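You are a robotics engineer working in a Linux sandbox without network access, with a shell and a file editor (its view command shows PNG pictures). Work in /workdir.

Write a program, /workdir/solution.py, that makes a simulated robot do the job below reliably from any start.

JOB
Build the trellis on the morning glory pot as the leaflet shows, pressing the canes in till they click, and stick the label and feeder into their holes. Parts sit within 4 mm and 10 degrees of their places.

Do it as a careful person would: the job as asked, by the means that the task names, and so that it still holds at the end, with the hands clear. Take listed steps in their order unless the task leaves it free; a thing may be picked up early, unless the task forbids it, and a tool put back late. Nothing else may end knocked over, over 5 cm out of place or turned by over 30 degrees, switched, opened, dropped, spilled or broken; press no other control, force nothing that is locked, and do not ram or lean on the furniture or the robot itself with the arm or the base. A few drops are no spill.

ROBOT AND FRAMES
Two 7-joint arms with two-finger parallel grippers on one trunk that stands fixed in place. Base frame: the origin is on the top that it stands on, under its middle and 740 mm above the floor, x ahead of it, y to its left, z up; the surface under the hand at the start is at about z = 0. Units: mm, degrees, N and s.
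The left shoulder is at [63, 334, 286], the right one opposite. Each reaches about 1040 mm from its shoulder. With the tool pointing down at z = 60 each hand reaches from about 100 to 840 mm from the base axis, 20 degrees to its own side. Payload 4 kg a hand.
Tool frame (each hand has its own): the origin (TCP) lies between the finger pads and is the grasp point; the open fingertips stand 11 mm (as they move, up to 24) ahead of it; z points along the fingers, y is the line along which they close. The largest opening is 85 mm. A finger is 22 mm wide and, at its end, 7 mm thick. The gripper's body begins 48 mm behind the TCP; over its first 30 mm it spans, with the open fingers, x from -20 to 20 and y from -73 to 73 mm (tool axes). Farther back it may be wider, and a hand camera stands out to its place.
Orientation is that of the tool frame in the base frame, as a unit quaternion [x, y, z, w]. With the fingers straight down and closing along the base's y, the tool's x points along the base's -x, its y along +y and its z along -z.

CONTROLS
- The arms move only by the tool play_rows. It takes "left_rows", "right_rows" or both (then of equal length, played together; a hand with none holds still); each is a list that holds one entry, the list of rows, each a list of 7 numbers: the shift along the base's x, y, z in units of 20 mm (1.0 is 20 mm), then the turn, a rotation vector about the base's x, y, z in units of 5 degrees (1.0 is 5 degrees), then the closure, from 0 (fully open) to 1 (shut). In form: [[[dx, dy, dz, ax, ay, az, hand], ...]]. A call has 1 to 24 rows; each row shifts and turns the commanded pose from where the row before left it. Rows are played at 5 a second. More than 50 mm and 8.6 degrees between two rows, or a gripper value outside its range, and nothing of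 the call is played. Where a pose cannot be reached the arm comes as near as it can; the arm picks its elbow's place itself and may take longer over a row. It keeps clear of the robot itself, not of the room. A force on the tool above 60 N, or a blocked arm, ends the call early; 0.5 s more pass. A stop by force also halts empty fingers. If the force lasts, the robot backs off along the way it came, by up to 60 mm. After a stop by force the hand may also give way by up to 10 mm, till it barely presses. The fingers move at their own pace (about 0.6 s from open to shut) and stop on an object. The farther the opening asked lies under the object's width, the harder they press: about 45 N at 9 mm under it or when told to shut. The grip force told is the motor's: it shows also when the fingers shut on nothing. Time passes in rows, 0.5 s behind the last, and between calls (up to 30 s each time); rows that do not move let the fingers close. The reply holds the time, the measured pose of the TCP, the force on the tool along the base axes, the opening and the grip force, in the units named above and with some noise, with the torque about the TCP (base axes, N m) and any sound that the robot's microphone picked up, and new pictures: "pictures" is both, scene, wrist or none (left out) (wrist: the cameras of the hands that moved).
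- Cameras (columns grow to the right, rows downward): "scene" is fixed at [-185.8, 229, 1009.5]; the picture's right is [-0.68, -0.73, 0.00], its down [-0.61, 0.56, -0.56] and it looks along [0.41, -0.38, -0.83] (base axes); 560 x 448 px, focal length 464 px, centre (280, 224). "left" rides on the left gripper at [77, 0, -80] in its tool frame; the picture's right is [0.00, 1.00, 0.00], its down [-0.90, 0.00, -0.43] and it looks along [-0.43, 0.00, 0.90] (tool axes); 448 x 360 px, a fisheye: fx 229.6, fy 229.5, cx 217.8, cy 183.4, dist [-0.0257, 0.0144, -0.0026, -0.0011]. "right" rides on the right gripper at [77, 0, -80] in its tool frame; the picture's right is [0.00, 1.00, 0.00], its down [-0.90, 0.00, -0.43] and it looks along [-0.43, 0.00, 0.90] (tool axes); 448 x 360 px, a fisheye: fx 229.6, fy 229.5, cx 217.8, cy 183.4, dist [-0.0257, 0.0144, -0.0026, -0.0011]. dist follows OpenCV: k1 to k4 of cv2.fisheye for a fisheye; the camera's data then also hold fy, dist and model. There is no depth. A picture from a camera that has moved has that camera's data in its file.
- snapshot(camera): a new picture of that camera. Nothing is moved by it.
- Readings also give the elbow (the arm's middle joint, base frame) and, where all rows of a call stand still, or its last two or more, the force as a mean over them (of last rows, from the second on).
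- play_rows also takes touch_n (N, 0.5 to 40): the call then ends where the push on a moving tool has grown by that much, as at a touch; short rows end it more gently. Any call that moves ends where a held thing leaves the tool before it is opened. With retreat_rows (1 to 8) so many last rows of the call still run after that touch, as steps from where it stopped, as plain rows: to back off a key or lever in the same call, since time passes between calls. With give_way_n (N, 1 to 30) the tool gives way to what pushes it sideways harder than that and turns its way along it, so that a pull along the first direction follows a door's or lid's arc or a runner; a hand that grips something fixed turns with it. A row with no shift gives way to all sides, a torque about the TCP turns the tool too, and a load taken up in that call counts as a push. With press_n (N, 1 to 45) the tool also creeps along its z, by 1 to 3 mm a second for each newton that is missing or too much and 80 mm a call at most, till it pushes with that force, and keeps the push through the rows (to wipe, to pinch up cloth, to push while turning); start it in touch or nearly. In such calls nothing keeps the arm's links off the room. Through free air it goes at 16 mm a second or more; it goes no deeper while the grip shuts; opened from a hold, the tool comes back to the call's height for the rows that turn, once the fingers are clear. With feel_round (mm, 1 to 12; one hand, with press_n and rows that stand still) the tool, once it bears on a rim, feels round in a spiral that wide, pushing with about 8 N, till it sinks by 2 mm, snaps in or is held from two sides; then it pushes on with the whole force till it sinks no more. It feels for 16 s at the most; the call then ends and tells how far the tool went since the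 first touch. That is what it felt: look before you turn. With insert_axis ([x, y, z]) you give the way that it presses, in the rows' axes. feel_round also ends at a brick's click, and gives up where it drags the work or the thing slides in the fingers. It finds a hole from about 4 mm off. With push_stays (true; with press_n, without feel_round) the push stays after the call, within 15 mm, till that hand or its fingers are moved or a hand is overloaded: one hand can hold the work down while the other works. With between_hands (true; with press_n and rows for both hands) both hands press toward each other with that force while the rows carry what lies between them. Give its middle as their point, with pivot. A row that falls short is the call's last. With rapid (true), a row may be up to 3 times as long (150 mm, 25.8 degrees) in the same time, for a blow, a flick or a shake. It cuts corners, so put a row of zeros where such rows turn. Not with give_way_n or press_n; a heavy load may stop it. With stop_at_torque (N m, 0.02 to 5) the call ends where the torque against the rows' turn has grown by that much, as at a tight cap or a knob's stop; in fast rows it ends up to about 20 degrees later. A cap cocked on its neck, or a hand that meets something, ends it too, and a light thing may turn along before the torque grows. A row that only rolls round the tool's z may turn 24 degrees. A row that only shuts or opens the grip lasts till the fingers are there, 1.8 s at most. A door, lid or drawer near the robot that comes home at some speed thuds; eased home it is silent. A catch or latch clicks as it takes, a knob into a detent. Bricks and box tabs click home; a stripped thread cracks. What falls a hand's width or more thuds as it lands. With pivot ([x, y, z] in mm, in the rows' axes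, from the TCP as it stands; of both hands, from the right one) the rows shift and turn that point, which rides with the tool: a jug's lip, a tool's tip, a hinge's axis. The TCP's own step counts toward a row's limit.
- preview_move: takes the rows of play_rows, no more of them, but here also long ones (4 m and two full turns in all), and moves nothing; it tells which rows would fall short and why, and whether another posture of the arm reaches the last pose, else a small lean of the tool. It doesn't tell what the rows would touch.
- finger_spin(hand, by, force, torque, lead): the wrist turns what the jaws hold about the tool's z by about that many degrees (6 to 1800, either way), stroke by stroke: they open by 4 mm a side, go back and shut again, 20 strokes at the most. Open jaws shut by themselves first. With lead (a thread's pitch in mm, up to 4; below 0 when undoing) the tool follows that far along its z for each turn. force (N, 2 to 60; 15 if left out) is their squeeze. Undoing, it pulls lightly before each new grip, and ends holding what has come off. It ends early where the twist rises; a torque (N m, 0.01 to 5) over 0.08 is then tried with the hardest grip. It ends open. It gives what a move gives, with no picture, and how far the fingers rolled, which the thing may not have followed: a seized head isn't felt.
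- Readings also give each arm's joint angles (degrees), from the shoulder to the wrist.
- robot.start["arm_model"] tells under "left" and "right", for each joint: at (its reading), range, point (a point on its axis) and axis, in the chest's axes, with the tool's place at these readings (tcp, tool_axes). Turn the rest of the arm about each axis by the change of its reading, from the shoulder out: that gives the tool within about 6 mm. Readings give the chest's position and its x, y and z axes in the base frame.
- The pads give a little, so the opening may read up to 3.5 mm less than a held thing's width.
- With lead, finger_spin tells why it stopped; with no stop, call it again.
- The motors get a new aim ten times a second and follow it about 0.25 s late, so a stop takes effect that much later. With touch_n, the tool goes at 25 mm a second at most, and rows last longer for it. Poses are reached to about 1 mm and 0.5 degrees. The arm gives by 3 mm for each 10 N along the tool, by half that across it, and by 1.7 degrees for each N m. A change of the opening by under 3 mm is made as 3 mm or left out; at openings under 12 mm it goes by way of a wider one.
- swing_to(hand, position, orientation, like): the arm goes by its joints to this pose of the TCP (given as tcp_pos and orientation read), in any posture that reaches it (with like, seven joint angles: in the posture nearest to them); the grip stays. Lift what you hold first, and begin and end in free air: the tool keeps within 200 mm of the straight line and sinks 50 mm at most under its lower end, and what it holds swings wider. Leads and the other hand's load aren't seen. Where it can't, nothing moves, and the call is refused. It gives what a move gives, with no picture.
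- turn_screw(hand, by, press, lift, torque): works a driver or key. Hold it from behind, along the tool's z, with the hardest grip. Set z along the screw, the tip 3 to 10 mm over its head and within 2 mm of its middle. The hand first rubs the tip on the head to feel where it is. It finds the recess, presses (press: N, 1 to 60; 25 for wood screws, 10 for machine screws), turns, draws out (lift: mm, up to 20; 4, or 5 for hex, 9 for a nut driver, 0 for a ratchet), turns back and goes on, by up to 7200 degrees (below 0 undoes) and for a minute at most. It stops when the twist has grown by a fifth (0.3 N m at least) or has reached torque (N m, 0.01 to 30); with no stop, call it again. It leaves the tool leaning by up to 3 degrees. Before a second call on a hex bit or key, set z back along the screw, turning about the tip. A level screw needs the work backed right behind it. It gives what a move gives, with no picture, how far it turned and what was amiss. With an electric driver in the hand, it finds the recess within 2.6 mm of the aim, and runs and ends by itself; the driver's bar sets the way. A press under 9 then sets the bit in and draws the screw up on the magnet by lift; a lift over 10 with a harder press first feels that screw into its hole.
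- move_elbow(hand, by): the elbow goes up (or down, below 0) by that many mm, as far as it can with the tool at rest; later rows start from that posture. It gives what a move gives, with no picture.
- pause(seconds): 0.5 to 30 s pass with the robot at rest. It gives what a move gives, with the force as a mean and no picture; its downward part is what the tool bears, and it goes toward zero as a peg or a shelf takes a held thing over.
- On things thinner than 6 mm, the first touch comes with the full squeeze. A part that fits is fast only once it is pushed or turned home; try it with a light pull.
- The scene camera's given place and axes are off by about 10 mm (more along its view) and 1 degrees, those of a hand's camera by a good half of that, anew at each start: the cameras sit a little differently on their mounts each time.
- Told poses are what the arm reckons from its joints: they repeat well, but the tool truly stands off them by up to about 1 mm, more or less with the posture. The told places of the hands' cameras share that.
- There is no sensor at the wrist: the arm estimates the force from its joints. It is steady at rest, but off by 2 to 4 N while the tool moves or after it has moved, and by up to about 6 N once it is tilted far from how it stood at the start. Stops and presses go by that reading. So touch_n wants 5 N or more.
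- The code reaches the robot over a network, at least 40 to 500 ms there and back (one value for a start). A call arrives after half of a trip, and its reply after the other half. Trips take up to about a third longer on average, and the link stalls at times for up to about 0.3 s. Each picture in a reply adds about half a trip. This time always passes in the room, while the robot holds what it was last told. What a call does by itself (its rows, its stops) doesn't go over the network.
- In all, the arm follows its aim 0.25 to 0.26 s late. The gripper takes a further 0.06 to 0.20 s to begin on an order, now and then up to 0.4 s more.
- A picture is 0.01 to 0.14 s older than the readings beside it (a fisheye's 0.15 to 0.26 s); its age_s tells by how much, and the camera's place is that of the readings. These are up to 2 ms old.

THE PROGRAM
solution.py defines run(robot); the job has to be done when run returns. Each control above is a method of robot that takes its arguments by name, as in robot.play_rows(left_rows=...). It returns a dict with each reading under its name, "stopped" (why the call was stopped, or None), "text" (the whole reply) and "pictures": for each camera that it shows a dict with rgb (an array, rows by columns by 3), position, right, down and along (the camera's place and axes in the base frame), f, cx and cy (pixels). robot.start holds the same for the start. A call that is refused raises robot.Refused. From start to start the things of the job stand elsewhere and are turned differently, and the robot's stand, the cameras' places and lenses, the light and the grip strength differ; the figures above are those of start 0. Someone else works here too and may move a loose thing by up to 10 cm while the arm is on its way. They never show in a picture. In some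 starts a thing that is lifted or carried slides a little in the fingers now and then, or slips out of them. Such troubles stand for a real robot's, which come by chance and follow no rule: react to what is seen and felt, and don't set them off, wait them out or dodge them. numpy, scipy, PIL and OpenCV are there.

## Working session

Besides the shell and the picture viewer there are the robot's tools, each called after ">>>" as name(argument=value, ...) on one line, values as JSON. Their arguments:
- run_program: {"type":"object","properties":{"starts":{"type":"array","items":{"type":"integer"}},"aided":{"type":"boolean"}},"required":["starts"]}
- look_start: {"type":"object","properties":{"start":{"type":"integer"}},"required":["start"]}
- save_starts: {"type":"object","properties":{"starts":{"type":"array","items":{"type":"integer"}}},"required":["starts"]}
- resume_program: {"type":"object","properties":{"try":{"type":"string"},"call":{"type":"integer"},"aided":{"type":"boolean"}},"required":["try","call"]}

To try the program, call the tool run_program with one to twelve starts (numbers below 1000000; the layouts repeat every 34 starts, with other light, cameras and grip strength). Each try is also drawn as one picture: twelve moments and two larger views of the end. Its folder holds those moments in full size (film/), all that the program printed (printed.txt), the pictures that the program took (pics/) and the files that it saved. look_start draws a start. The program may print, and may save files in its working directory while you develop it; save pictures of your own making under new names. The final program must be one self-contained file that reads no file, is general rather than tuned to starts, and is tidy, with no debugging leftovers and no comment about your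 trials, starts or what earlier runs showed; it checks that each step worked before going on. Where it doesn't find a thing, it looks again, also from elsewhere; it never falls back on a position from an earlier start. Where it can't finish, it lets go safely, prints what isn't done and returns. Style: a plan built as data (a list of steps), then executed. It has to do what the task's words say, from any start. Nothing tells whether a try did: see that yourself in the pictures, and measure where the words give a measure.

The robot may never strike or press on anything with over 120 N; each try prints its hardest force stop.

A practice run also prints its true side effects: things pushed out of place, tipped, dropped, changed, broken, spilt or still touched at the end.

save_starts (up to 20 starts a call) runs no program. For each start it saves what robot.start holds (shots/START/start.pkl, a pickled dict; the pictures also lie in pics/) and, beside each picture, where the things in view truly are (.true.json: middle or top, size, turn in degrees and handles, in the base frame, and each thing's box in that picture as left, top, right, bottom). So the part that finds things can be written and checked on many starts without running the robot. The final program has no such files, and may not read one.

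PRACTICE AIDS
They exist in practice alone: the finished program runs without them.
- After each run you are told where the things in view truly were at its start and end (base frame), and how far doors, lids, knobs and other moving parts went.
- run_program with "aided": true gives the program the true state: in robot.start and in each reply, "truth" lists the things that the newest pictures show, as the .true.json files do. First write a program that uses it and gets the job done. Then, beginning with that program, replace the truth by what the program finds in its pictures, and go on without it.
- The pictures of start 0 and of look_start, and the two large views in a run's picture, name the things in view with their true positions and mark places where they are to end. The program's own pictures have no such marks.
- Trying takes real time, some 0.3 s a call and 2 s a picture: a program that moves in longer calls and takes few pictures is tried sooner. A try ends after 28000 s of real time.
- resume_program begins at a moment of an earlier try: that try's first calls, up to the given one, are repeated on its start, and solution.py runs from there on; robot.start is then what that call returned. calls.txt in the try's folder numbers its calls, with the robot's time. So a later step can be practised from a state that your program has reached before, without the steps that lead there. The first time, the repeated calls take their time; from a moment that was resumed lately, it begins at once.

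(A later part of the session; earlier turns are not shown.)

```bash
cd /workdir; cat runs/008_start5/printed.txt | cut -c1-230 | head -230
```

```text
=== step 0 at call 0: find the pot and the parts
   #8 snap right
   #13 snap right
   #17 snap right
   #23 snap right
  fit0 calibrate pot n4 sup 0.85 v905 moved [-6.2   4.21  0.03  0.    0.    0.12] at [404.72  88.62 106.03] err [-0.28 -1.38  0.03] yaw -0.0/-90.0 tilt 0.0/0
   #29 snap left
   #33 snap left
   #37 snap left
   #41 snap left
  fit1 calibrate pot n4 sup 0.84 v880 moved [ 0.59  2.43 -0.03 -0.   -0.   -0.1 ] at [405.31  91.04 105.97] err [ 0.31  1.04 -0.03] yaw -0.1/-90.0 tilt 0.0/0
=== step 1 at call 41: stick the label into its slot
   #48 snap right
   #51 t127.9 play_ l  p[225.2, 615.3, 540.2] F[1.5, 2.4, 2.0] w24.0/0.0 
   #55 t138.4 play_ l {'touch_n': 8.0} p[531.2, -86.3, 146.2] F[-0.1, 1.4, 4.0] w24.0/0.0 
   #57 snap left
  fit2 refine label n2 sup 0.70 v90 moved [-0.99  0.04  0.01 -0.09  0.06  0.27] at [528.24 -93.2   50.19] err [-0.76 -1.2  -0.81] yaw -17.3/-107.0 tilt 0.4/0
   #58 t140.9 play_ l  p[530.5, -86.3, 131.0] F[1.0, 2.0, 2.9] w24.0/0.1 
   #59 t143.0 play_ l {'touch_n': 8.0} p[529.9, -86.3, 96.7] F[-0.3, 1.3, 3.0] w24.0/0.0 
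   #60 t144.3 play_ l  p[530.4, -86.2, 96.5] F[-0.3, 1.2, 2.8] w3.3/40.9 
   #61 t146.2 play_ l  p[530.2, -86.7, 137.1] F[0.6, 1.4, 1.7] w3.3/41.4 
   #62 t147.6 play_ l  p[529.2, -86.4, 216.4] F[-2.0, 3.3, 1.0] w3.3/40.6 
   #65 t156.0 play_ l {'touch_n': 8.0} p[364.1, 117.6, 209.7] F[-0.2, 1.9, 1.5] w3.3/40.4 
   #66 t156.8 play_ r  p[389.9, -330.3, 540.3] F[-0.9, 0.9, 1.4] w85.1/0.0 
   #70 snap right
   #74 snap right
   #76 snap left
  fit3 measure pot n3 sup 0.85 v597 moved [-0.32 -1.44 -0.19 -0.   -0.    0.09] at [404.99  89.6  105.81] err [-0.01 -0.4  -0.19] yaw -0.0/-90.0 tilt 0.0/0
  fit4 measure pot n3 sup 0.85 v598 moved [ 0.01 -0.02 -0.02 -0.   -0.   -0.01] at [405.    89.58 105.8 ] err [-0.   -0.42 -0.2 ] yaw -0.1/-90.0 tilt 0.0/0
  fit4 measure label n3 sup 0.65 v142 moved [ 0.29  0.9   0.81 -0.04 -0.14  0.22] at [363.77 111.37 164.07] err [-0.23 -0.63  1.07] yaw 0.0/-90.0 tilt 0.1/0
  fit5 measure pot n3 sup 0.85 v597 moved [-0.01 -0.01 -0.03 -0.   -0.   -0.  ] at [404.98  89.59 105.78] err [-0.02 -0.41 -0.22] yaw -0.0/-90.0 tilt 0.0/0
  fit5 measure label n3 sup 0.66 v142 moved [ 0.3  -4.45  0.98 -4.01 -0.16  0.22] at [363.76 111.37 164.14] err [-0.24 -0.63  1.14] yaw 0.0/-90.0 tilt 0.1/0
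  fit6 measure pot n3 sup 0.85 v598 moved [ 0.01 -0.   -0.02 -0.   -0.   -0.  ] at [404.99  89.6  105.8 ] err [-0.01 -0.4  -0.2 ] yaw -0.0/-90.0 tilt 0.0/0
  fit6 measure label n3 sup 0.65 v141 moved [ 0.27  6.26  1.14  3.95 -0.15  0.23] at [363.77 111.37 164.13] err [-0.23 -0.63  1.13] yaw 0.0/-90.0 tilt 0.1/0
  fit7 measure pot n3 sup 0.85 v598 moved [ 0.01 -0.    0.   -0.   -0.   -0.  ] at [405.    89.6  105.82] err [ 0.   -0.4  -0.18] yaw -0.0/-90.0 tilt 0.0/0
  fit7 measure label n3 sup 0.66 v142 moved [  0.32 -11.08   1.57  -8.95  -0.16   0.22] at [363.77 111.39 164.1 ] err [-0.23 -0.61  1.1 ] yaw 0.0/-90.0 tilt 0.1/0
  fit8 measure pot n3 sup 0.85 v597 moved [ 0.   -0.03  0.01 -0.   -0.   -0.01] at [404.99  89.57 105.82] err [-0.01 -0.43 -0.18] yaw -0.0/-90.0 tilt 0.0/0
  fit8 measure label n3 sup 0.62 v140 moved [ 0.25 12.84  1.93  8.87 -0.13  0.23] at [363.78 111.34 164.06] err [-0.22 -0.66  1.06] yaw 0.0/-90.0 tilt 0.2/0
  fit9 measure pot n3 sup 0.85 v598 moved [-0.01  0.02  0.01 -0.   -0.   -0.  ] at [404.98  89.62 105.82] err [-0.02 -0.38 -0.18] yaw -0.0/-90.0 tilt 0.0/0
  fit9 measure label n3 sup 0.64 v141 moved [  0.33 -20.23   3.45 -15.89  -0.16   0.21] at [363.76 111.4  164.12] err [-0.24 -0.6   1.12] yaw 0.1/-90.0 tilt 0.1/0
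  fit10 measure pot n3 sup 0.85 v598 moved [ 0.01 -0.03  0.01 -0.   -0.   -0.01] at [405.    89.57 105.82] err [-0.   -0.43 -0.18] yaw -0.0/-90.0 tilt 0.0/0
  fit10 measure label n3 sup 0.66 v141 moved [ 0.2  21.94  4.14 15.81 -0.12  0.23] at [363.77 111.35 164.11] err [-0.23 -0.65  1.11] yaw 0.0/-90.0 tilt 0.3/0
  fit11 measure pot n3 sup 0.85 v596 moved [ 0.01  0.01 -0.02 -0.   -0.   -0.01] at [404.99  89.61 105.8 ] err [-0.01 -0.39 -0.2 ] yaw -0.0/-90.0 tilt 0.0/0
  fit11 measure label n3 sup 0.66 v142 moved [  0.37 -31.57   7.44 -24.82  -0.17   0.2 ] at [363.77 111.41 164.12] err [-0.23 -0.59  1.12] yaw 0.1/-90.0 tilt 0.1/0
  fit12 measure pot n3 sup 0.85 v597 moved [-0.01 -0.04  0.   -0.   -0.   -0.01] at [404.98  89.56 105.82] err [-0.02 -0.44 -0.18] yaw -0.0/-90.0 tilt 0.0/0
  fit12 measure label n3 sup 0.62 v140 moved [ 0.14 33.05  8.53 24.67 -0.11  0.2 ] at [363.74 111.33 164.16] err [-0.26 -0.67  1.16] yaw -0.0/-90.0 tilt 0.4/0
  fit13 measure pot n3 sup 0.85 v597 moved [ 0.01 -0.01 -0.02 -0.   -0.   -0.01] at [404.99  89.59 105.79] err [-0.01 -0.41 -0.21] yaw -0.1/-90.0 tilt 0.0/0
  fit13 measure label n3 sup 0.66 v141 moved [ 0.3  -7.74  5.79 -0.03 -0.14  0.22] at [363.77 111.39 164.06] err [-0.23 -0.61  1.06] yaw 0.0/-90.0 tilt 0.1/0
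  fit14 measure pot n3 sup 0.85 v598 moved [ 0.01  0.   -0.03 -0.   -0.   -0.  ] at [405.    89.6  105.79] err [-0.   -0.4  -0.21] yaw -0.0/-90.0 tilt 0.0/0
  fit14 measure label n3 sup 0.65 v141 moved [  0.3  -12.7    6.52  -3.97  -0.15   0.24] at [363.77 111.38 164.11] err [-0.23 -0.62  1.11] yaw 0.1/-90.0 tilt 0.1/0
  fit15 measure pot n3 sup 0.85 v598 moved [ 0.01 -0.01 -0.01 -0.   -0.   -0.01] at [405.    89.59 105.8 ] err [-0.   -0.41 -0.2 ] yaw -0.0/-90.0 tilt 0.0/0
  fit15 measure label n3 sup 0.67 v143 moved [ 0.29 -2.73  5.47  3.94 -0.14  0.22] at [363.77 111.38 164.08] err [-0.23 -0.62  1.08] yaw 0.0/-90.0 tilt 0.1/0
  fit16 measure pot n3 sup 0.85 v597 moved [-0.    0.01 -0.   -0.   -0.   -0.  ] at [404.99  89.61 105.81] err [-0.01 -0.39 -0.19] yaw -0.0/-90.0 tilt 0.0/0
  fit16 measure label n3 sup 0.66 v142 moved [  0.32 -18.82   7.87  -8.92  -0.16   0.21] at [363.76 111.4  164.12] err [-0.24 -0.6   1.12] yaw 0.0/-90.0 tilt 0.1/0
  fit17 measure pot n3 sup 0.85 v598 moved [-0.01 -0.01 -0.01 -0.   -0.   -0.01] at [404.98  89.59 105.81] err [-0.02 -0.41 -0.19] yaw -0.0/-90.0 tilt 0.0/0
  fit17 measure label n3 sup 0.64 v140 moved [ 0.24  3.55  5.53  8.91 -0.13  0.25] at [363.75 111.36 164.07] err [-0.25 -0.64  1.07] yaw 0.0/-90.0 tilt 0.1/0
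  fit18 measure pot n3 sup 0.85 v598 moved [ 0.01 -0.   -0.03 -0.   -0.   -0.01] at [405.    89.6  105.78] err [-0.   -0.4  -0.22] yaw -0.1/-90.0 tilt 0.0/0
  fit18 measure label n3 sup 0.66 v142 moved [  0.35 -27.18  10.56 -15.85  -0.16   0.22] at [363.77 111.39 164.05] err [-0.23 -0.61  1.05] yaw 0.1/-90.0 tilt 0.1/0
  fit19 measure pot n3 sup 0.85 v597 moved [-0.   -0.03 -0.01 -0.   -0.    0.  ] at [404.98  89.58 105.8 ] err [-0.02 -0.42 -0.2 ] yaw -0.0/-90.0 tilt 0.0/0
  fit19 measure label n3 sup 0.62 v140 moved [ 0.23 12.25  6.56 15.82 -0.13  0.23] at [363.77 111.35 164.11] err [-0.23 -0.65  1.11] yaw -0.0/-90.0 tilt 0.2/0
  fit20 measure pot n3 sup 0.85 v598 moved [ 0.01 -0.01  0.   -0.   -0.   -0.  ] at [405.    89.59 105.81] err [-0.   -0.41 -0.19] yaw -0.0/-90.0 tilt 0.0/0
  fit20 measure label n3 sup 0.14 v46 moved [ 1.73  7.34 -1.03  4.8  -1.42 -1.22] at [364.19 136.95 161.97] err [ 0.19 24.95 -1.03] yaw -1.8/-90.0 tilt 29.8/0
  fit21 measure pot n3 sup 0.85 v598 moved [ 0.   -0.01  0.02 -0.   -0.    0.01] at [404.99  89.59 105.83] err [-0.01 -0.41 -0.17] yaw -0.0/-90.0 tilt 0.0/0
  fit21 measure label n3 sup 0.37 v102 moved [ 0.15 22.79 -0.18 20.95 -0.1   0.12] at [363.7  109.88 155.5 ] err [-0.3  -2.12 -7.5 ] yaw -0.1/-90.0 tilt 4.1/0
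  fit22 measure pot n3 sup 0.85 v597 moved [ 0.   -0.02 -0.02 -0.   -0.   -0.  ] at [404.99  89.58 105.8 ] err [-0.01 -0.42 -0.2 ] yaw -0.0/-90.0 tilt 0.0/0
  fit22 measure label n3 sup 0.65 v141 moved [ 0.28  9.46 -4.11 -0.14 -0.15  0.21] at [363.77 111.34 164.14] err [-0.23 -0.66  1.14] yaw 0.0/-90.0 tilt 0.2/0
  fit23 measure pot n3 sup 0.85 v598 moved [ 0.   -0.03 -0.   -0.   -0.   -0.01] at [404.99  89.57 105.81] err [-0.01 -0.43 -0.19] yaw -0.0/-90.0 tilt 0.0/0
  fit23 measure label n3 sup 0.66 v142 moved [ 0.29  3.84 -4.58 -4.   -0.15  0.22] at [363.77 111.35 164.17] err [-0.23 -0.65  1.17] yaw 0.0/-90.0 tilt 0.1/0
  fit24 measure pot n3 sup 0.85 v598 moved [ 0.   -0.02 -0.   -0.   -0.   -0.02] at [404.99  89.58 105.81] err [-0.01 -0.42 -0.19] yaw -0.1/-90.0 tilt 0.0/0
  fit24 measure label n3 sup 0.65 v141 moved [ 0.25 15.23 -3.22  3.92 -0.15  0.23] at [363.76 111.37 164.15] err [-0.24 -0.63  1.15] yaw 0.0/-90.0 tilt 0.1/0
  fit25 measure pot n3 sup 0.85 v597 moved [-0.02 -0.01  0.02 -0.   -0.   -0.  ] at [404.97  89.59 105.83] err [-0.03 -0.41 -0.17] yaw -0.0/-90.0 tilt 0.0/0
  fit25 measure label n3 sup 0.64 v141 moved [ 0.3  -3.3  -4.63 -8.94 -0.16  0.23] at [363.75 111.37 164.18] err [-0.25 -0.63  1.18] yaw 0.1/-90.0 tilt 0.1/0
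  fit26 measure pot n3 sup 0.85 v598 moved [-0.01 -0.03 -0.   -0.   -0.   -0.01] at [404.98  89.57 105.81] err [-0.02 -0.43 -0.19] yaw -0.0/-90.0 tilt 0.0/0
  fit26 measure label n3 sup 0.61 v139 moved [ 0.2  22.14 -1.57  8.85 -0.13  0.24] at [363.75 111.33 164.14] err [-0.25 -0.67  1.14] yaw 0.0/-90.0 tilt 0.2/0
  fit27 measure pot n3 sup 0.85 v598 moved [ 0.01 -0.   -0.01 -0.   -0.   -0.01] at [404.99  89.6  105.8 ] err [-0.01 -0.4  -0.2 ] yaw -0.0/-90.0 tilt 0.0/0
  fit27 measure label n3 sup 0.66 v142 moved [  0.35 -13.3   -3.76 -15.88  -0.16   0.21] at [363.77 111.38 164.09] err [-0.23 -0.62  1.09] yaw 0.0/-90.0 tilt 0.1/0
  fit28 measure pot n3 sup 0.85 v597 moved [-0.01 -0.05  0.01 -0.   -0.   -0.01] at [404.98  89.55 105.83] err [-0.02 -0.45 -0.17] yaw -0.0/-90.0 tilt 0.0/0
  fit28 measure label n3 sup 0.62 v139 moved [ 0.16 31.6   1.8  15.79 -0.12  0.23] at [363.75 111.34 164.19] err [-0.25 -0.66  1.19] yaw -0.0/-90.0 tilt 0.3/0
  fit29 measure pot n3 sup 0.85 v598 moved [-0.    0.02 -0.02 -0.   -0.    0.  ] at [404.98  89.62 105.8 ] err [-0.02 -0.38 -0.2 ] yaw -0.0/-90.0 tilt 0.0/0
  fit29 measure label n3 sup 0.68 v143 moved [  0.37 -25.8   -0.67 -24.82  -0.17   0.2 ] at [363.75 111.39 164.19] err [-0.25 -0.61  1.19] yaw 0.1/-90.0 tilt 0.1/0
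  fit30 measure pot n3 sup 0.85 v597 moved [-0.   -0.02  0.01 -0.   -0.    0.  ] at [404.99  89.58 105.82] err [-0.01 -0.42 -0.18] yaw -0.0/-90.0 tilt 0.0/0
  fit30 measure label n3 sup 0.45 v107 moved [ 0.15 39.03  4.79 19.96 -0.14  0.02] at [363.72 110.14 163.07] err [-0.28 -1.86  0.07] yaw -0.2/-90.0 tilt 5.1/0
  fit31 measure pot n3 sup 0.85 v598 moved [ 0.01 -0.03 -0.04 -0.   -0.   -0.  ] at [405.    89.57 105.78] err [-0.   -0.43 -0.22] yaw -0.0/-90.0 tilt 0.0/0
  fit31 measure label n3 sup 0.67 v142 moved [ 0.25  4.89  7.74 -0.04 -0.15  0.21] at [363.77 111.36 164.07] err [-0.23 -0.64  1.07] yaw 0.0/-90.0 tilt 0.1/0
  fit32 measure pot n3 sup 0.85 v597 moved [-0.01 -0.02 -0.01 -0.   -0.   -0.  ] at [404.98  89.58 105.8 ] err [-0.02 -0.42 -0.2 ] yaw -0.0/-90.0 tilt 0.0/0
  fit32 measure label n3 sup 0.67 v142 moved [ 0.26  0.02  7.57 -4.02 -0.16  0.21] at [363.76 111.38 164.1 ] err [-0.24 -0.62  1.1 ] yaw 0.0/-90.0 tilt 0.1/0
  fit33 measure pot n3 sup 0.85 v598 moved [-0.01 -0.02 -0.01 -0.   -0.   -0.  ] at [404.98  89.58 105.8 ] err [-0.02 -0.42 -0.2 ] yaw -0.0/-90.0 tilt 0.0/0
  fit33 measure label n3 sup 0.64 v140 moved [ 0.21  9.71  8.33  3.9  -0.13  0.29] at [363.77 111.36 164.12] err [-0.23 -0.64  1.12] yaw 0.1/-90.0 tilt 0.2/0
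  fit34 measure pot n3 sup 0.85 v597 moved [ 0.   -0.01 -0.02 -0.   -0.   -0.  ] at [404.99  89.59 105.79] err [-0.01 -0.41 -0.21] yaw -0.0/-90.0 tilt 0.0/0
  fit34 measure label n3 sup 0.66 v142 moved [ 0.28 -6.06  7.81 -8.96 -0.16  0.21] at [363.77 111.38 164.12] err [-0.23 -0.62  1.12] yaw 0.0/-90.0 tilt 0.1/0
  fit35 measure pot n3 sup 0.85 v597 moved [ 0.02 -0.04 -0.03 -0.   -0.   -0.01] at [405.01  89.56 105.79] err [ 0.01 -0.44 -0.21] yaw -0.1/-90.0 tilt 0.0/0
  fit35 measure label n3 sup 0.65 v141 moved [ 0.22 15.67  9.41  8.87 -0.14  0.24] at [363.78 111.32 164.08] err [-0.22 -0.68  1.08] yaw 0.0/-90.0 tilt 0.2/0
  fit36 measure pot n3 sup 0.85 v598 moved [ 0.01  0.   -0.02 -0.   -0.   -0.01] at [405.    89.6  105.79] err [-0.   -0.4  -0.21] yaw -0.0/-90.0 tilt 0.0/0
  fit36 measure label n3 sup 0.64 v141 moved [  0.32 -14.55   8.93 -15.9   -0.16   0.23] at [363.78 111.36 164.02] err [-0.22 -0.64  1.02] yaw 0.1/-90.0 tilt 0.1/0
  fit37 measure pot n3 sup 0.85 v596 moved [ 0.   -0.04 -0.02 -0.   -0.   -0.  ] at [404.99  89.56 105.79] err [-0.01 -0.44 -0.21] yaw -0.0/-90.0 tilt 0.0/0
  fit37 measure label n3 sup 0.61 v138 moved [ 0.16 23.79 11.89 15.74 -0.12  0.24] at [363.76 111.32 164.12] err [-0.24 -0.68  1.12] yaw 0.0/-90.0 tilt 0.3/0
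  fit38 measure pot n3 sup 0.85 v597 moved [-0.01  0.01  0.01 -0.   -0.   -0.01] at [404.98  89.62 105.82] err [-0.02 -0.38 -0.18] yaw -0.1/-90.0 tilt 0.0/0
  fit38 measure label n3 sup 0.64 v126 moved [  0.3  -26.32   9.37 -24.87  -0.16   0.06] at [363.76 111.39 161.14] err [-0.24 -0.61 -1.86] yaw -0.1/-90.0 tilt 0.1/0
  fit39 measure pot n3 sup 0.85 v598 moved [ 0.   -0.07 -0.01 -0.   -0.   -0.01] at [404.99  89.53 105.81] err [-0.01 -0.47 -0.19] yaw -0.1/-90.0 tilt 0.0/0
  fit39 measure label n3 sup 0.59 v139 moved [ 0.1  33.59 16.45 24.55 -0.05  0.17] at [363.78 111.26 164.18] err [-0.22 -0.74  1.18] yaw -0.1/-90.0 tilt 0.5/0
   #77 t184.8 play_ l  p[363.6, 115.5, 204.0] F[0.5, 3.0, 2.4] w3.3/40.3 
   #78 t186.1 play_ l  p[363.1, 116.0, 194.3] F[-0.1, 3.1, 2.4] w3.3/41.2 
   #80 t189.8 play_ l {'touch_n': 8.0} p[363.3, 115.8, 160.6] F[-0.5, 1.9, 4.7] w3.3/40.5 ["stopped in row 8 (left hand): the force on the tool changed by as much as was asked; the commanded pose now lies on the row's line, as far
   #81 t191.1 play_ l  p[363.6, 115.9, 160.6] F[-1.1, 1.9, 9.7] w3.3/40.9 
   #82 t192.3 play_ l  p[363.8, 115.9, 160.5] F[-1.7, 2.3, 14.6] w3.3/40.9 
   #83 t193.2 play_ l  p[362.9, 115.8, 160.6] F[-0.4, 1.9, 4.9] w3.3/40.9 
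   #84 t194.3 play_ l  p[363.7, 116.0, 160.5] F[-0.9, 1.1, 3.6] w14.7/0.1 
   #85 t195.9 play_ l  p[363.2, 151.7, 223.0] F[0.9, 0.9, 1.5] w14.7/0.0 
   #87 snap right
  fit40 check_seated label n1 sup 1.00 v43 moved [-0.36 -0.33  0.04  0.44 -1.46  0.27] at [361.52 108.94 114.83] err [-0.48 -1.06 -0.17] yaw 0.2/-90.0 tilt 1.5/3
=== step 2 at call 87: stick the feeder into its hole
   #92 snap right
   #93 t211.9 play_ r  p[514.1, -138.2, 174.6] F[-0.8, -0.5, 1.1] w44.0/0.1 
   #95 t222.2 play_ r {'touch_n': 8.0} p[509.2, -153.1, 162.3] F[-0.3, 1.2, 0.6] w44.0/0.1 
   #97 snap right
  fit41 refine feeder n2 sup 0.98 v82 moved [-0.08  1.08  0.06  0.85  0.14  0.01] at [ 509.39 -152.51   62.9 ] err [-0.61 -1.51  0.9 ] yaw -64.0/-107.0 tilt 1.5/2
   #98 t224.7 play_ r  p[508.3, -153.0, 147.2] F[-0.9, -0.4, 0.9] w44.0/0.0 
   #99 t226.8 play_ r {'touch_n': 8.0} p[508.1, -153.1, 112.0] F[-0.6, 2.4, 0.2] w44.0/0.1 
   #100 t228.6 play_ r  p[508.0, -153.1, 112.2] F[-0.4, 2.4, 0.3] w22.4/45.8 
   #101 t230.4 play_ r  p[507.9, -153.3, 152.9] F[-0.9, 0.6, -2.1] w22.4/46.1 
   #102 t231.9 play_ r  p[508.0, -153.5, 232.9] F[2.2, -1.1, -1.6] w22.4/45.8 
   #105 t239.7 play_ r {'touch_n': 8.0} p[381.0, 53.2, 223.5] F[-0.4, 0.5, -0.9] w22.4/46.2 
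   #106 t241.2 play_ l  p[224.7, 615.6, 540.5] F[1.0, -0.7, 0.2] w84.7/0.0 
   #109 snap left
   #116 snap left
   #118 snap right
  fit42 measure pot n3 sup 0.85 v617 moved [ 0.12  0.33 -0.11 -0.    0.   -0.07] at [405.11  89.93 105.89] err [ 0.11 -0.07 -0.11] yaw -0.1/-90.0 tilt 0.0/0
  fit43 measure pot n3 sup 0.85 v618 moved [ 0.02  0.01  0.04 -0.    0.   -0.01] at [405.13  89.95 105.93] err [ 0.13 -0.05 -0.07] yaw -0.1/-90.0 tilt 0.0/0
  fit43 measure feeder n3 sup 0.65 v111 moved [-1.96  1.07 -1.6   0.33 -0.02 -0.  ] at [379.5   54.38 172.47] err [-0.5   0.38 -0.53] yaw 0.1/-43.0 tilt 0.5/1
  fit44 measure pot n3 sup 0.85 v616 moved [ 0.02  0.01  0.03 -0.    0.   -0.01] at [405.13  89.94 105.92] err [ 0.13 -0.06 -0.08] yaw -0.1/-90.0 tilt 0.0/0
  fit44 measure feeder n3 sup 0.65 v112 moved [-8.35  1.07 -1.27  0.34  3.98  0.  ] at [379.52  54.37 172.47] err [-0.48  0.37 -0.53] yaw 0.1/-43.0 tilt 0.6/1
  fit45 measure pot n3 sup 0.85 v614 moved [ 0.02  0.02  0.02 -0.    0.   -0.01] at [405.13  89.95 105.91] err [ 0.13 -0.05 -0.09] yaw -0.1/-90.0 tilt 0.0/0
  fit45 measure feeder n3 sup 0.65 v114 moved [ 4.49  1.12 -1.41  0.36 -4.01 -0.  ] at [379.55  54.39 172.55] err [-0.45  0.39 -0.45] yaw 0.1/-43.0 tilt 0.5/1
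  fit46 measure pot n3 sup 0.85 v615 moved [ 0.04  0.01  0.02 -0.    0.   -0.01] at [405.15  89.94 105.91] err [ 0.15 -0.06 -0.09] yaw -0.1/-90.0 tilt 0.0/0
  fit46 measure feeder n3 sup 0.63 v110 moved [-16.23   1.05  -0.21   0.39   8.91   0.33] at [379.51  54.36 172.5 ] err [-0.49  0.36 -0.5 ] yaw 0.4/-43.0 tilt 0.6/1
  fit47 measure pot n3 sup 0.85 v615 moved [ 0.    0.01  0.05 -0.    0.   -0.02] at [405.12  89.94 105.94] err [ 0.12 -0.06 -0.06] yaw -0.1/-90.0 tilt 0.0/0
  fit47 measure feeder n3 sup 0.65 v114 moved [12.41  1.14 -0.72  0.44 -9.    0.17] at [379.5   54.31 172.48] err [-0.5   0.31 -0.52] yaw 0.3/-43.0 tilt 0.6/1
  fit48 measure pot n3 sup 0.85 v616 moved [ 0.04  0.    0.03 -0.    0.   -0.01] at [405.15  89.94 105.92] err [ 0.15 -0.06 -0.08] yaw -0.1/-90.0 tilt 0.0/0
  fit48 measure feeder n3 sup 0.65 v111 moved [-27.16   0.99   2.36   0.32  15.92   0.34] at [379.53  54.4  172.46] err [-0.47  0.4  -0.54] yaw 0.5/-43.0 tilt 0.6/1
  fit49 measure pot n3 sup 0.85 v617 moved [-0.02  0.01  0.04 -0.    0.   -0.01] at [405.09  89.95 105.93] err [ 0.09 -0.05 -0.07] yaw -0.1/-90.0 tilt 0.0/0
  fit49 measure feeder n3 sup 0.10 v51 moved [ -4.12 -14.49  -0.84  -8.39  -0.45  -0.1 ] at [367.25  47.24 175.14] err [-12.75  -6.76   2.14] yaw 0.1/-43.0 tilt 17.5/1
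  fit50 measure pot n3 sup 0.85 v619 moved [-0.01 -0.    0.03 -0.    0.   -0.01] at [405.11  89.93 105.92] err [ 0.11 -0.07 -0.08] yaw -0.1/-90.0 tilt 0.0/0
  fit50 measure feeder n3 sup 0.17 v42 moved [-11.8    9.61  -5.48   7.15  -0.06  -0.23] at [387.7   56.38 167.09] err [ 7.7   2.38 -5.91] yaw -0.3/-43.0 tilt 26.2/1
  fit51 measure pot n3 sup 0.85 v616 moved [-0.03  0.01  0.04 -0.    0.   -0.  ] at [405.08  89.95 105.94] err [ 0.08 -0.05 -0.06] yaw -0.1/-90.0 tilt 0.0/0
  fit51 measure feeder n3 sup 0.18 v41 moved [ 9.17  7.8   3.46  6.46 -0.29  0.03] at [376.3   55.06 176.2 ] err [-3.7   1.06  3.2 ] yaw 0.3/-43.0 tilt 25.4/1
  fit52 measure pot n3 sup 0.85 v618 moved [ 0.03  0.01  0.01 -0.    0.   -0.01] at [405.14  89.94 105.91] err [ 0.14 -0.06 -0.09] yaw -0.1/-90.0 tilt 0.0/0
  fit52 measure feeder n3 sup 0.67 v116 moved [-11.83   1.09  -1.42   0.43  -0.05   0.02] at [379.6   54.34 172.62] err [-0.4   0.34 -0.38] yaw 0.1/-43.0 tilt 0.6/1
  fit53 measure pot n3 sup 0.85 v617 moved [ 0.04  0.02  0.02 -0.    0.   -0.01] at [405.15  89.95 105.91] err [ 0.15 -0.05 -0.09] yaw -0.1/-90.0 tilt 0.0/0
  fit53 measure feeder n3 sup 0.50 v99 moved [-16.3    2.3   -1.7    1.61   2.03   0.13] at [379.71  54.41 171.4 ] err [-0.29  0.41 -1.6 ] yaw 0.3/-43.0 tilt 2.7/1
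  fit54 measure pot n3 sup 0.85 v619 moved [ 0.01  0.02  0.03 -0.    0.   -0.01] at [405.12  89.95 105.92] err [ 0.12 -0.05 -0.08] yaw -0.1/-90.0 tilt 0.0/0
  fit54 measure feeder n3 sup 0.67 v112 moved [-5.53  1.06 -2.18  0.37 -4.03  0.  ] at [379.48  54.36 172.45] err [-0.52  0.36 -0.55] yaw 0.1/-43.0 tilt 0.6/1
  fit55 measure pot n3 sup 0.85 v616 moved [-0.01  0.    0.03 -0.    0.   -0.01] at [405.1   89.94 105.92] err [ 0.1  -0.06 -0.08] yaw -0.1/-90.0 tilt 0.0/0
  fit55 measure feeder n3 sup 0.19 v38 moved [  3.31   4.07  -1.61   2.77 -15.36  -0.11] at [386.04  55.14 169.1 ] err [ 6.04  1.14 -3.9 ] yaw -0.5/-43.0 tilt 24.6/1
  fit56 measure pot n3 sup 0.85 v617 moved [ 0.02  0.    0.04 -0.    0.   -0.02] at [405.13  89.93 105.94] err [ 0.13 -0.07 -0.06] yaw -0.1/-90.0 tilt 0.0/0
  fit56 measure feeder n3 sup 0.65 v113 moved [ 2.53  1.08 -2.27  0.4  -9.    0.  ] at [379.49  54.34 172.46] err [-0.51  0.34 -0.54] yaw 0.1/-43.0 tilt 0.6/1
  fit57 measure pot n3 sup 0.85 v617 moved [-0.01  0.01  0.02 -0.    0.   -0.01] at [405.1   89.94 105.92] err [ 0.1  -0.06 -0.08] yaw -0.1/-90.0 tilt 0.0/0
  fit57 measure feeder n3 sup 0.15 v38 moved [-7.51  4.28 -3.    2.87 -7.02 -0.05] at [388.09  55.24 168.18] err [ 8.09  1.24 -4.82] yaw -0.3/-43.0 tilt 23.3/1
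  fit58 measure pot n3 sup 0.85 v615 moved [ 0.01  0.03  0.03 -0.    0.   -0.01] at [405.13  89.96 105.92] err [ 0.13 -0.04 -0.08] yaw -0.1/-90.0 tilt 0.0/0
  fit58 measure feeder n3 sup 0.67 v118 moved [ 13.84   1.21  -0.97   0.47 -15.96   0.04] at [379.64  54.37 172.7 ] err [-0.36  0.37 -0.3 ] yaw 0.1/-43.0 tilt 0.6/1
  fit59 measure pot n3 sup 0.85 v616 moved [-0.01  0.01  0.02 -0.    0.   -0.01] at [405.1   89.94 105.91] err [ 0.1  -0.06 -0.09] yaw -0.1/-90.0 tilt 0.0/0
  fit59 measure feeder n3 sup 0.07 v23 moved [ 6.5   8.36 -0.85  3.73 -5.56  0.01] at [407.44  58.48 176.81] err [27.44  4.48  3.81] yaw -0.3/-43.0 tilt 30.9/1
  fit60 measure pot n3 sup 0.85 v618 moved [-0.03  0.02  0.05 -0.    0.   -0.01] at [405.08  89.95 105.94] err [ 0.08 -0.05 -0.06] yaw -0.1/-90.0 tilt 0.0/0
  fit60 measure feeder n3 sup 0.05 v42 moved [  2.69 -11.84  -3.53 -10.74  -1.77   0.04] at [375.9   52.18 172.58] err [-4.1  -1.82 -0.42] yaw 0.5/-43.0 tilt 25.3/1
  fit61 measure pot n3 sup 0.85 v616 moved [-0.   -0.01  0.03 -0.    0.   -0.01] at [405.11  89.92 105.93] err [ 0.11 -0.08 -0.07] yaw -0.1/-90.0 tilt 0.0/0
  fit61 measure feeder n3 sup 0.65 v112 moved [ 8.02  1.09 -1.65  0.32 -0.02 -0.  ] at [379.47  54.37 172.46] err [-0.53  0.37 -0.54] yaw 0.1/-43.0 tilt 0.5/1
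  fit62 measure pot n3 sup 0.85 v617 moved [-0.01  0.03  0.04 -0.    0.    0.  ] at [405.11  89.96 105.93] err [ 0.11 -0.04 -0.07] yaw -0.1/-90.0 tilt 0.0/0
  fit62 measure feeder n3 sup 0.65 v113 moved [ 1.62  1.08 -1.99  0.3   3.94 -0.  ] at [379.48  54.39 172.49] err [-0.52  0.39 -0.51] yaw 0.1/-43.0 tilt 0.5/1
  fit63 measure pot n3 sup 0.85 v616 moved [-0.04 -0.01  0.03 -0.    0.   -0.01] at [405.07  89.92 105.92] err [ 0.07 -0.08 -0.08] yaw -0.1/-90.0 tilt 0.0/0
  fit63 measure feeder n3 sup 0.47 v91 moved [12.66  0.48 -1.91 -0.31 -1.92  0.07] at [379.71  54.37 171.48] err [-0.29  0.37 -1.52] yaw 0.2/-43.0 tilt 2.0/1
  fit64 measure pot n3 sup 0.85 v614 moved [ 0.02  0.01  0.02 -0.    0.   -0.01] at [405.14  89.94 105.91] err [ 0.14 -0.06 -0.09] yaw -0.1/-90.0 tilt 0.0/0
  fit64 measure feeder n3 sup 0.65 v112 moved [-6.41  1.08 -1.84  0.35  8.96  0.19] at [379.52  54.37 172.46] err [-0.48  0.37 -0.54] yaw 0.3/-43.0 tilt 0.6/1
  fit65 measure pot n3 sup 0.85 v619 moved [-0.02  0.01  0.05 -0.    0.   -0.01] at [405.09  89.94 105.94] err [ 0.09 -0.06 -0.06] yaw -0.1/-90.0 tilt 0.0/0
  fit65 measure feeder n3 sup 0.12 v53 moved [ -4.76 -14.47   1.45  -8.49   6.13   0.1 ] at [367.38  47.32 174.76] err [-12.62  -6.68   1.76] yaw -0.2/-43.0 tilt 17.2/1
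  fit66 measure pot n3 sup 0.85 v616 moved [ 0.03  0.01  0.03 -0.    0.   -0.01] at [405.14  89.94 105.92] err [ 0.14 -0.06 -0.08] yaw -0.1/-90.0 tilt 0.0/0
  fit66 measure feeder n3 sup 0.65 v113 moved [-17.55   1.1   -0.44   0.51  15.91   0.57] at [379.52  54.3  172.45] err [-0.48  0.3  -0.55] yaw 0.7/-43.0 tilt 0.7/1
  fit67 measure pot n3 sup 0.85 v618 moved [-0.03 -0.01  0.03 -0.    0.   -0.02] at [405.08  89.93 105.93] err [ 0.08 -0.07 -0.07] yaw -0.1/-90.0 tilt 0.0/0
  fit67 measure feeder n3 sup 0.10 v53 moved [  5.43 -14.49   1.9   -8.4   -0.35  -0.05] at [367.28  47.21 175.15] err [-12.72  -6.79   2.15] yaw 0.2/-43.0 tilt 17.6/1
  fit68 measure pot n3 sup 0.85 v613 moved [-0.01  0.01  0.05 -0.    0.   -0.  ] at [405.11  89.94 105.94] err [ 0.11 -0.06 -0.06] yaw -0.1/-90.0 tilt 0.0/0
  fit68 measure feeder n3 sup 0.17 v51 moved [-3.62 -1.38  3.67 -1.84 -1.47  0.06] at [379.83  54.04 178.62] err [-0.17  0.04  5.62] yaw 0.0/-43.0 tilt 26.6/1
  fit69 measure pot n3 sup 0.85 v616 moved [-0.03 -0.01  0.02 -0.    0.   -0.01] at [405.09  89.92 105.92] err [ 0.09 -0.08 -0.08] yaw -0.1/-90.0 tilt 0.0/0
  fit69 measure feeder n3 sup 0.12 v36 moved [  2.59 -13.79  -2.38  -5.98  -0.82   0.02] at [357.46  45.52 173.93] err [-22.54  -8.48   0.93] yaw 0.3/-43.0 tilt 24.7/1
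  fit70 measure pot n3 sup 0.85 v618 moved [ 0.01  0.02  0.04 -0.    0.   -0.01] at [405.12  89.95 105.93] err [ 0.12 -0.05 -0.07] yaw -0.1/-90.0 tilt 0.0/0
  fit70 measure feeder n3 sup 0.65 v114 moved [-1.93  1.05  6.38  0.3  -0.02 -0.  ] at [379.5   54.4  172.45] err [-0.5   0.4  -0.55] yaw 0.1/-43.0 tilt 0.5/1
  fit71 measure pot n3 sup 0.85 v616 moved [ 0.02  0.    0.01 -0.    0.   -0.01] at [405.13  89.94 105.91] err [ 0.13 -0.06 -0.09] yaw -0.1/-90.0 tilt 0.0/0
  fit71 measure feeder n3 sup 0.63 v111 moved [-7.77  1.02  6.68  0.33  3.96 -0.03] at [379.49  54.35 172.44] err [-0.51  0.35 -0.56] yaw 0.1/-43.0 tilt 0.6/1
  fit72 measure pot n3 sup 0.85 v616 moved [-0.    0.01  0.01 -0.    0.   -0.  ] at [405.11  89.94 105.9 ] err [ 0.11 -0.06 -0.1 ] yaw -0.1/-90.0 tilt 0.0/0
  fit72 measure feeder n3 sup 0.65 v113 moved [ 3.9   1.08  6.45  0.41 -4.01  0.  ] at [379.48  54.32 172.43] err [-0.52  0.32 -0.57] yaw 0.1/-43.0 tilt 0.6/1
  fit73 measure pot n3 sup 0.85 v616 moved [ 0.02  0.01  0.02 -0.    0.   -0.01] at [405.13  89.94 105.92] err [ 0.13 -0.06 -0.08] yaw -0.1/-90.0 tilt 0.0/0
  fit73 measure feeder n3 sup 0.63 v111 moved [-15.     1.     7.7    0.43   8.93   0.22] at [379.49  54.28 172.5 ] err [-0.51  0.28 -0.5 ] yaw 0.3/-43.0 tilt 0.7/1
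  fit74 measure pot n3 sup 0.85 v616 moved [ 0.    0.01  0.02 -0.    0.   -0.  ] at [405.12  89.95 105.91] err [ 0.12 -0.05 -0.09] yaw -0.1/-90.0 tilt 0.0/0
  fit74 measure feeder n3 sup 0.67 v112 moved [11.2   1.12  7.19  0.44 -9.01  0.12] at [379.49  54.32 172.48] err [-0.51  0.32 -0.52] yaw 0.2/-43.0 tilt 0.6/1
  fit75 measure pot n3 sup 0.85 v617 moved [ 0.03 -0.    0.03 -0.    0.   -0.02] at [405.15  89.93 105.92] err [ 0.15 -0.07 -0.08] yaw -0.1/-90.0 tilt 0.0/0
  fit75 measure feeder n3 sup 0.65 v113 moved [-24.95   0.99  10.02   0.37  15.93   0.27] at [379.52  54.36 172.43] err [-0.48  0.36 -0.57] yaw 0.4/-43.0 tilt 0.6/1
  fit76 measure pot n3 sup 0.85 v618 moved [-0.01 -0.   -0.01 -0.    0.   -0.  ] at [405.1   89.93 105.89] err [ 0.1  -0.07 -0.11] yaw -0.1/-90.0 tilt 0.0/0
  fit76 measure feeder n3 sup 0.08 v36 moved [-5.83 -4.07  6.19 -4.72 10.84  0.05] at [377.86  54.13 170.82] err [-2.14  0.13 -2.18] yaw -0.2/-43.0 tilt 27.1/1
  fit77 measure pot n3 sup 0.85 v617 moved [-0.   -0.02  0.01 -0.    0.   -0.01] at [405.11  89.92 105.9 ] err [ 0.11 -0.08 -0.1 ] yaw -0.1/-90.0 tilt 0.0/0
  fit77 measure feeder n3 sup 0.22 v46 moved [-7.9   9.63  1.07  7.43 -1.37 -0.15] at [387.3   56.13 166.09] err [ 7.3   2.13 -6.91] yaw -0.3/-43.0 tilt 27.5/1
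  fit78 measure pot n3 sup 0.85 v616 moved [-0.02  0.01  0.03 -0.    0.   -0.  ] at [405.09  89.94 105.93] err [ 0.09 -0.06 -0.07] yaw -0.1/-90.0 tilt 0.0/0
  fit78 measure feeder n3 sup 0.21 v48 moved [ 8.11 -7.04 -5.51 -5.34 -1.15  0.09] at [370.83  51.77 160.95] err [ -9.17  -2.23 -12.05] yaw 0.4/-43.0 tilt 24.3/1
   #119 t267.3 play_ r  p[382.1, 53.6, 220.3] F[-0.9, -0.2, -1.4] w22.4/46.0 
   #120 t268.6 play_ r  p[382.0, 53.4, 211.1] F[-0.3, 0.5, 0.2] w22.4/45.8 
   #122 t272.0 play_ r {'touch_n': 8.0} p[382.3, 53.3, 176.2] F[-0.9, -0.7, 5.2] w22.4/45.9 
   #123 t273.3 play_ r  p[382.4, 53.4, 176.2] F[-1.4, -1.5, 9.3] w22.4/45.6 
   #124 t274.6 play_ r  p[382.5, 53.7, 176.2] F[-2.0, -2.2, 12.9] w22.4/45.6 
   #125 t275.4 play_ r  p[382.4, 53.4, 176.2] F[-0.6, -0.4, 1.8] w22.4/45.7 
   #126 t276.5 play_ r  p[381.9, 52.5, 175.6] F[-1.0, -2.3, 0.5] w34.1/0.0 
   #127 t278.2 play_ r  p[382.1, 53.4, 245.3] F[-1.0, -0.2, -1.0] w34.1/0.1 
   #129 snap left
  fit79 check_seated feeder n1 sup 0.69 v24 moved [-0.88  1.5   0.98  0.77 -0.34 -0.  ] at [379.84  54.77 127.39] err [-2.16 -2.23  1.39] yaw -0.1/-46.0 tilt 0.8/4
=== step 3 at call 129: press cane 1 into its socket
   #135 snap left
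   #138 t297.6 play_ r  p[389.9, -329.9, 540.3] F[-2.4, -0.5, 0.5] w27.9/0.0 
   #142 t308.2 play_ r {'touch_n': 8.0} p[282.9, 266.3, 83.2] F[-1.5, -0.4, -0.9] w27.9/0.0 
   #144 snap right
  fit80 refine cane n2 sup 0.99 v183 moved [ 0.6   0.19  0.74  0.08  0.43 -0.  ] at [274.8  329.78  18.24] err [-0.2   1.78  1.24] yaw 97.4/7.0 tilt 89.5/90
  fit81 refine cane n2 sup 0.83 v152 moved [ 1.59  0.2  -0.11  0.08  0.04 -0.  ] at [274.73 330.41  18.29] err [-0.27  2.41  1.29] yaw 98.8/7.0 tilt 90.0/90
   #145 t310.7 play_ r  p[282.5, 266.3, 70.4] F[-0.2, 0.7, 0.6] w27.9/0.0 
   #146 t312.9 play_ r {'touch_n': 8.0} p[283.4, 265.8, 35.1] F[-3.0, 1.5, -0.2] w27.9/0.1 
   #147 t314.2 play_ r  p[283.3, 265.8, 36.1] F[-3.0, 1.9, 0.1] w10.8/46.0 
   #148 t316.1 play_ r  p[283.1, 266.4, 76.1] F[-1.7, 2.0, -2.0] w10.8/45.8 
   #149 t317.5 play_ r  p[283.1, 265.6, 155.8] F[-1.5, -0.1, -2.0] w10.8/46.0 
   #153 t327.5 play_ r {'touch_n': 8.0} p[475.6, 6.9, 335.0] F[-2.3, 2.7, -2.3] w10.8/45.9 
   #154 t328.4 play_ l  p[225.2, 615.8, 540.3] F[2.2, 1.2, 0.8] w84.7/0.0 
   #158 snap left
   #163 snap left
  fit82 measure pot n2 sup 0.80 v348 moved [ 0.43  5.32  0.01 -0.   -0.   -1.59] at [405.55  95.25 106.01] err [0.55 1.25 0.01] yaw -1.7/-92.0 tilt 0.0/0
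  fit83 measure pot n2 sup 0.80 v348 moved [-0.02 -0.02 -0.01 -0.    0.   -0.01] at [405.53  95.23 106.  ] err [0.53 1.23 0.  ] yaw -1.7/-92.0 tilt 0.0/0
  fit83 measure cane n2 sup 0.97 v119 moved [-1.25 -0.08  2.47  0.23 -0.62  0.  ] at [469.98  26.24 272.77] err [-0.02  1.24  0.77] yaw -75.1/117.0 tilt 0.6/1
   #164 t351.2 play_ r  p[475.0, 7.1, 327.9] F[-1.6, 3.6, -2.5] w10.8/46.2 
   #165 t352.3 play_ r  p[475.1, 7.0, 318.2] F[-0.3, 3.4, 0.0] w10.8/45.6 
```

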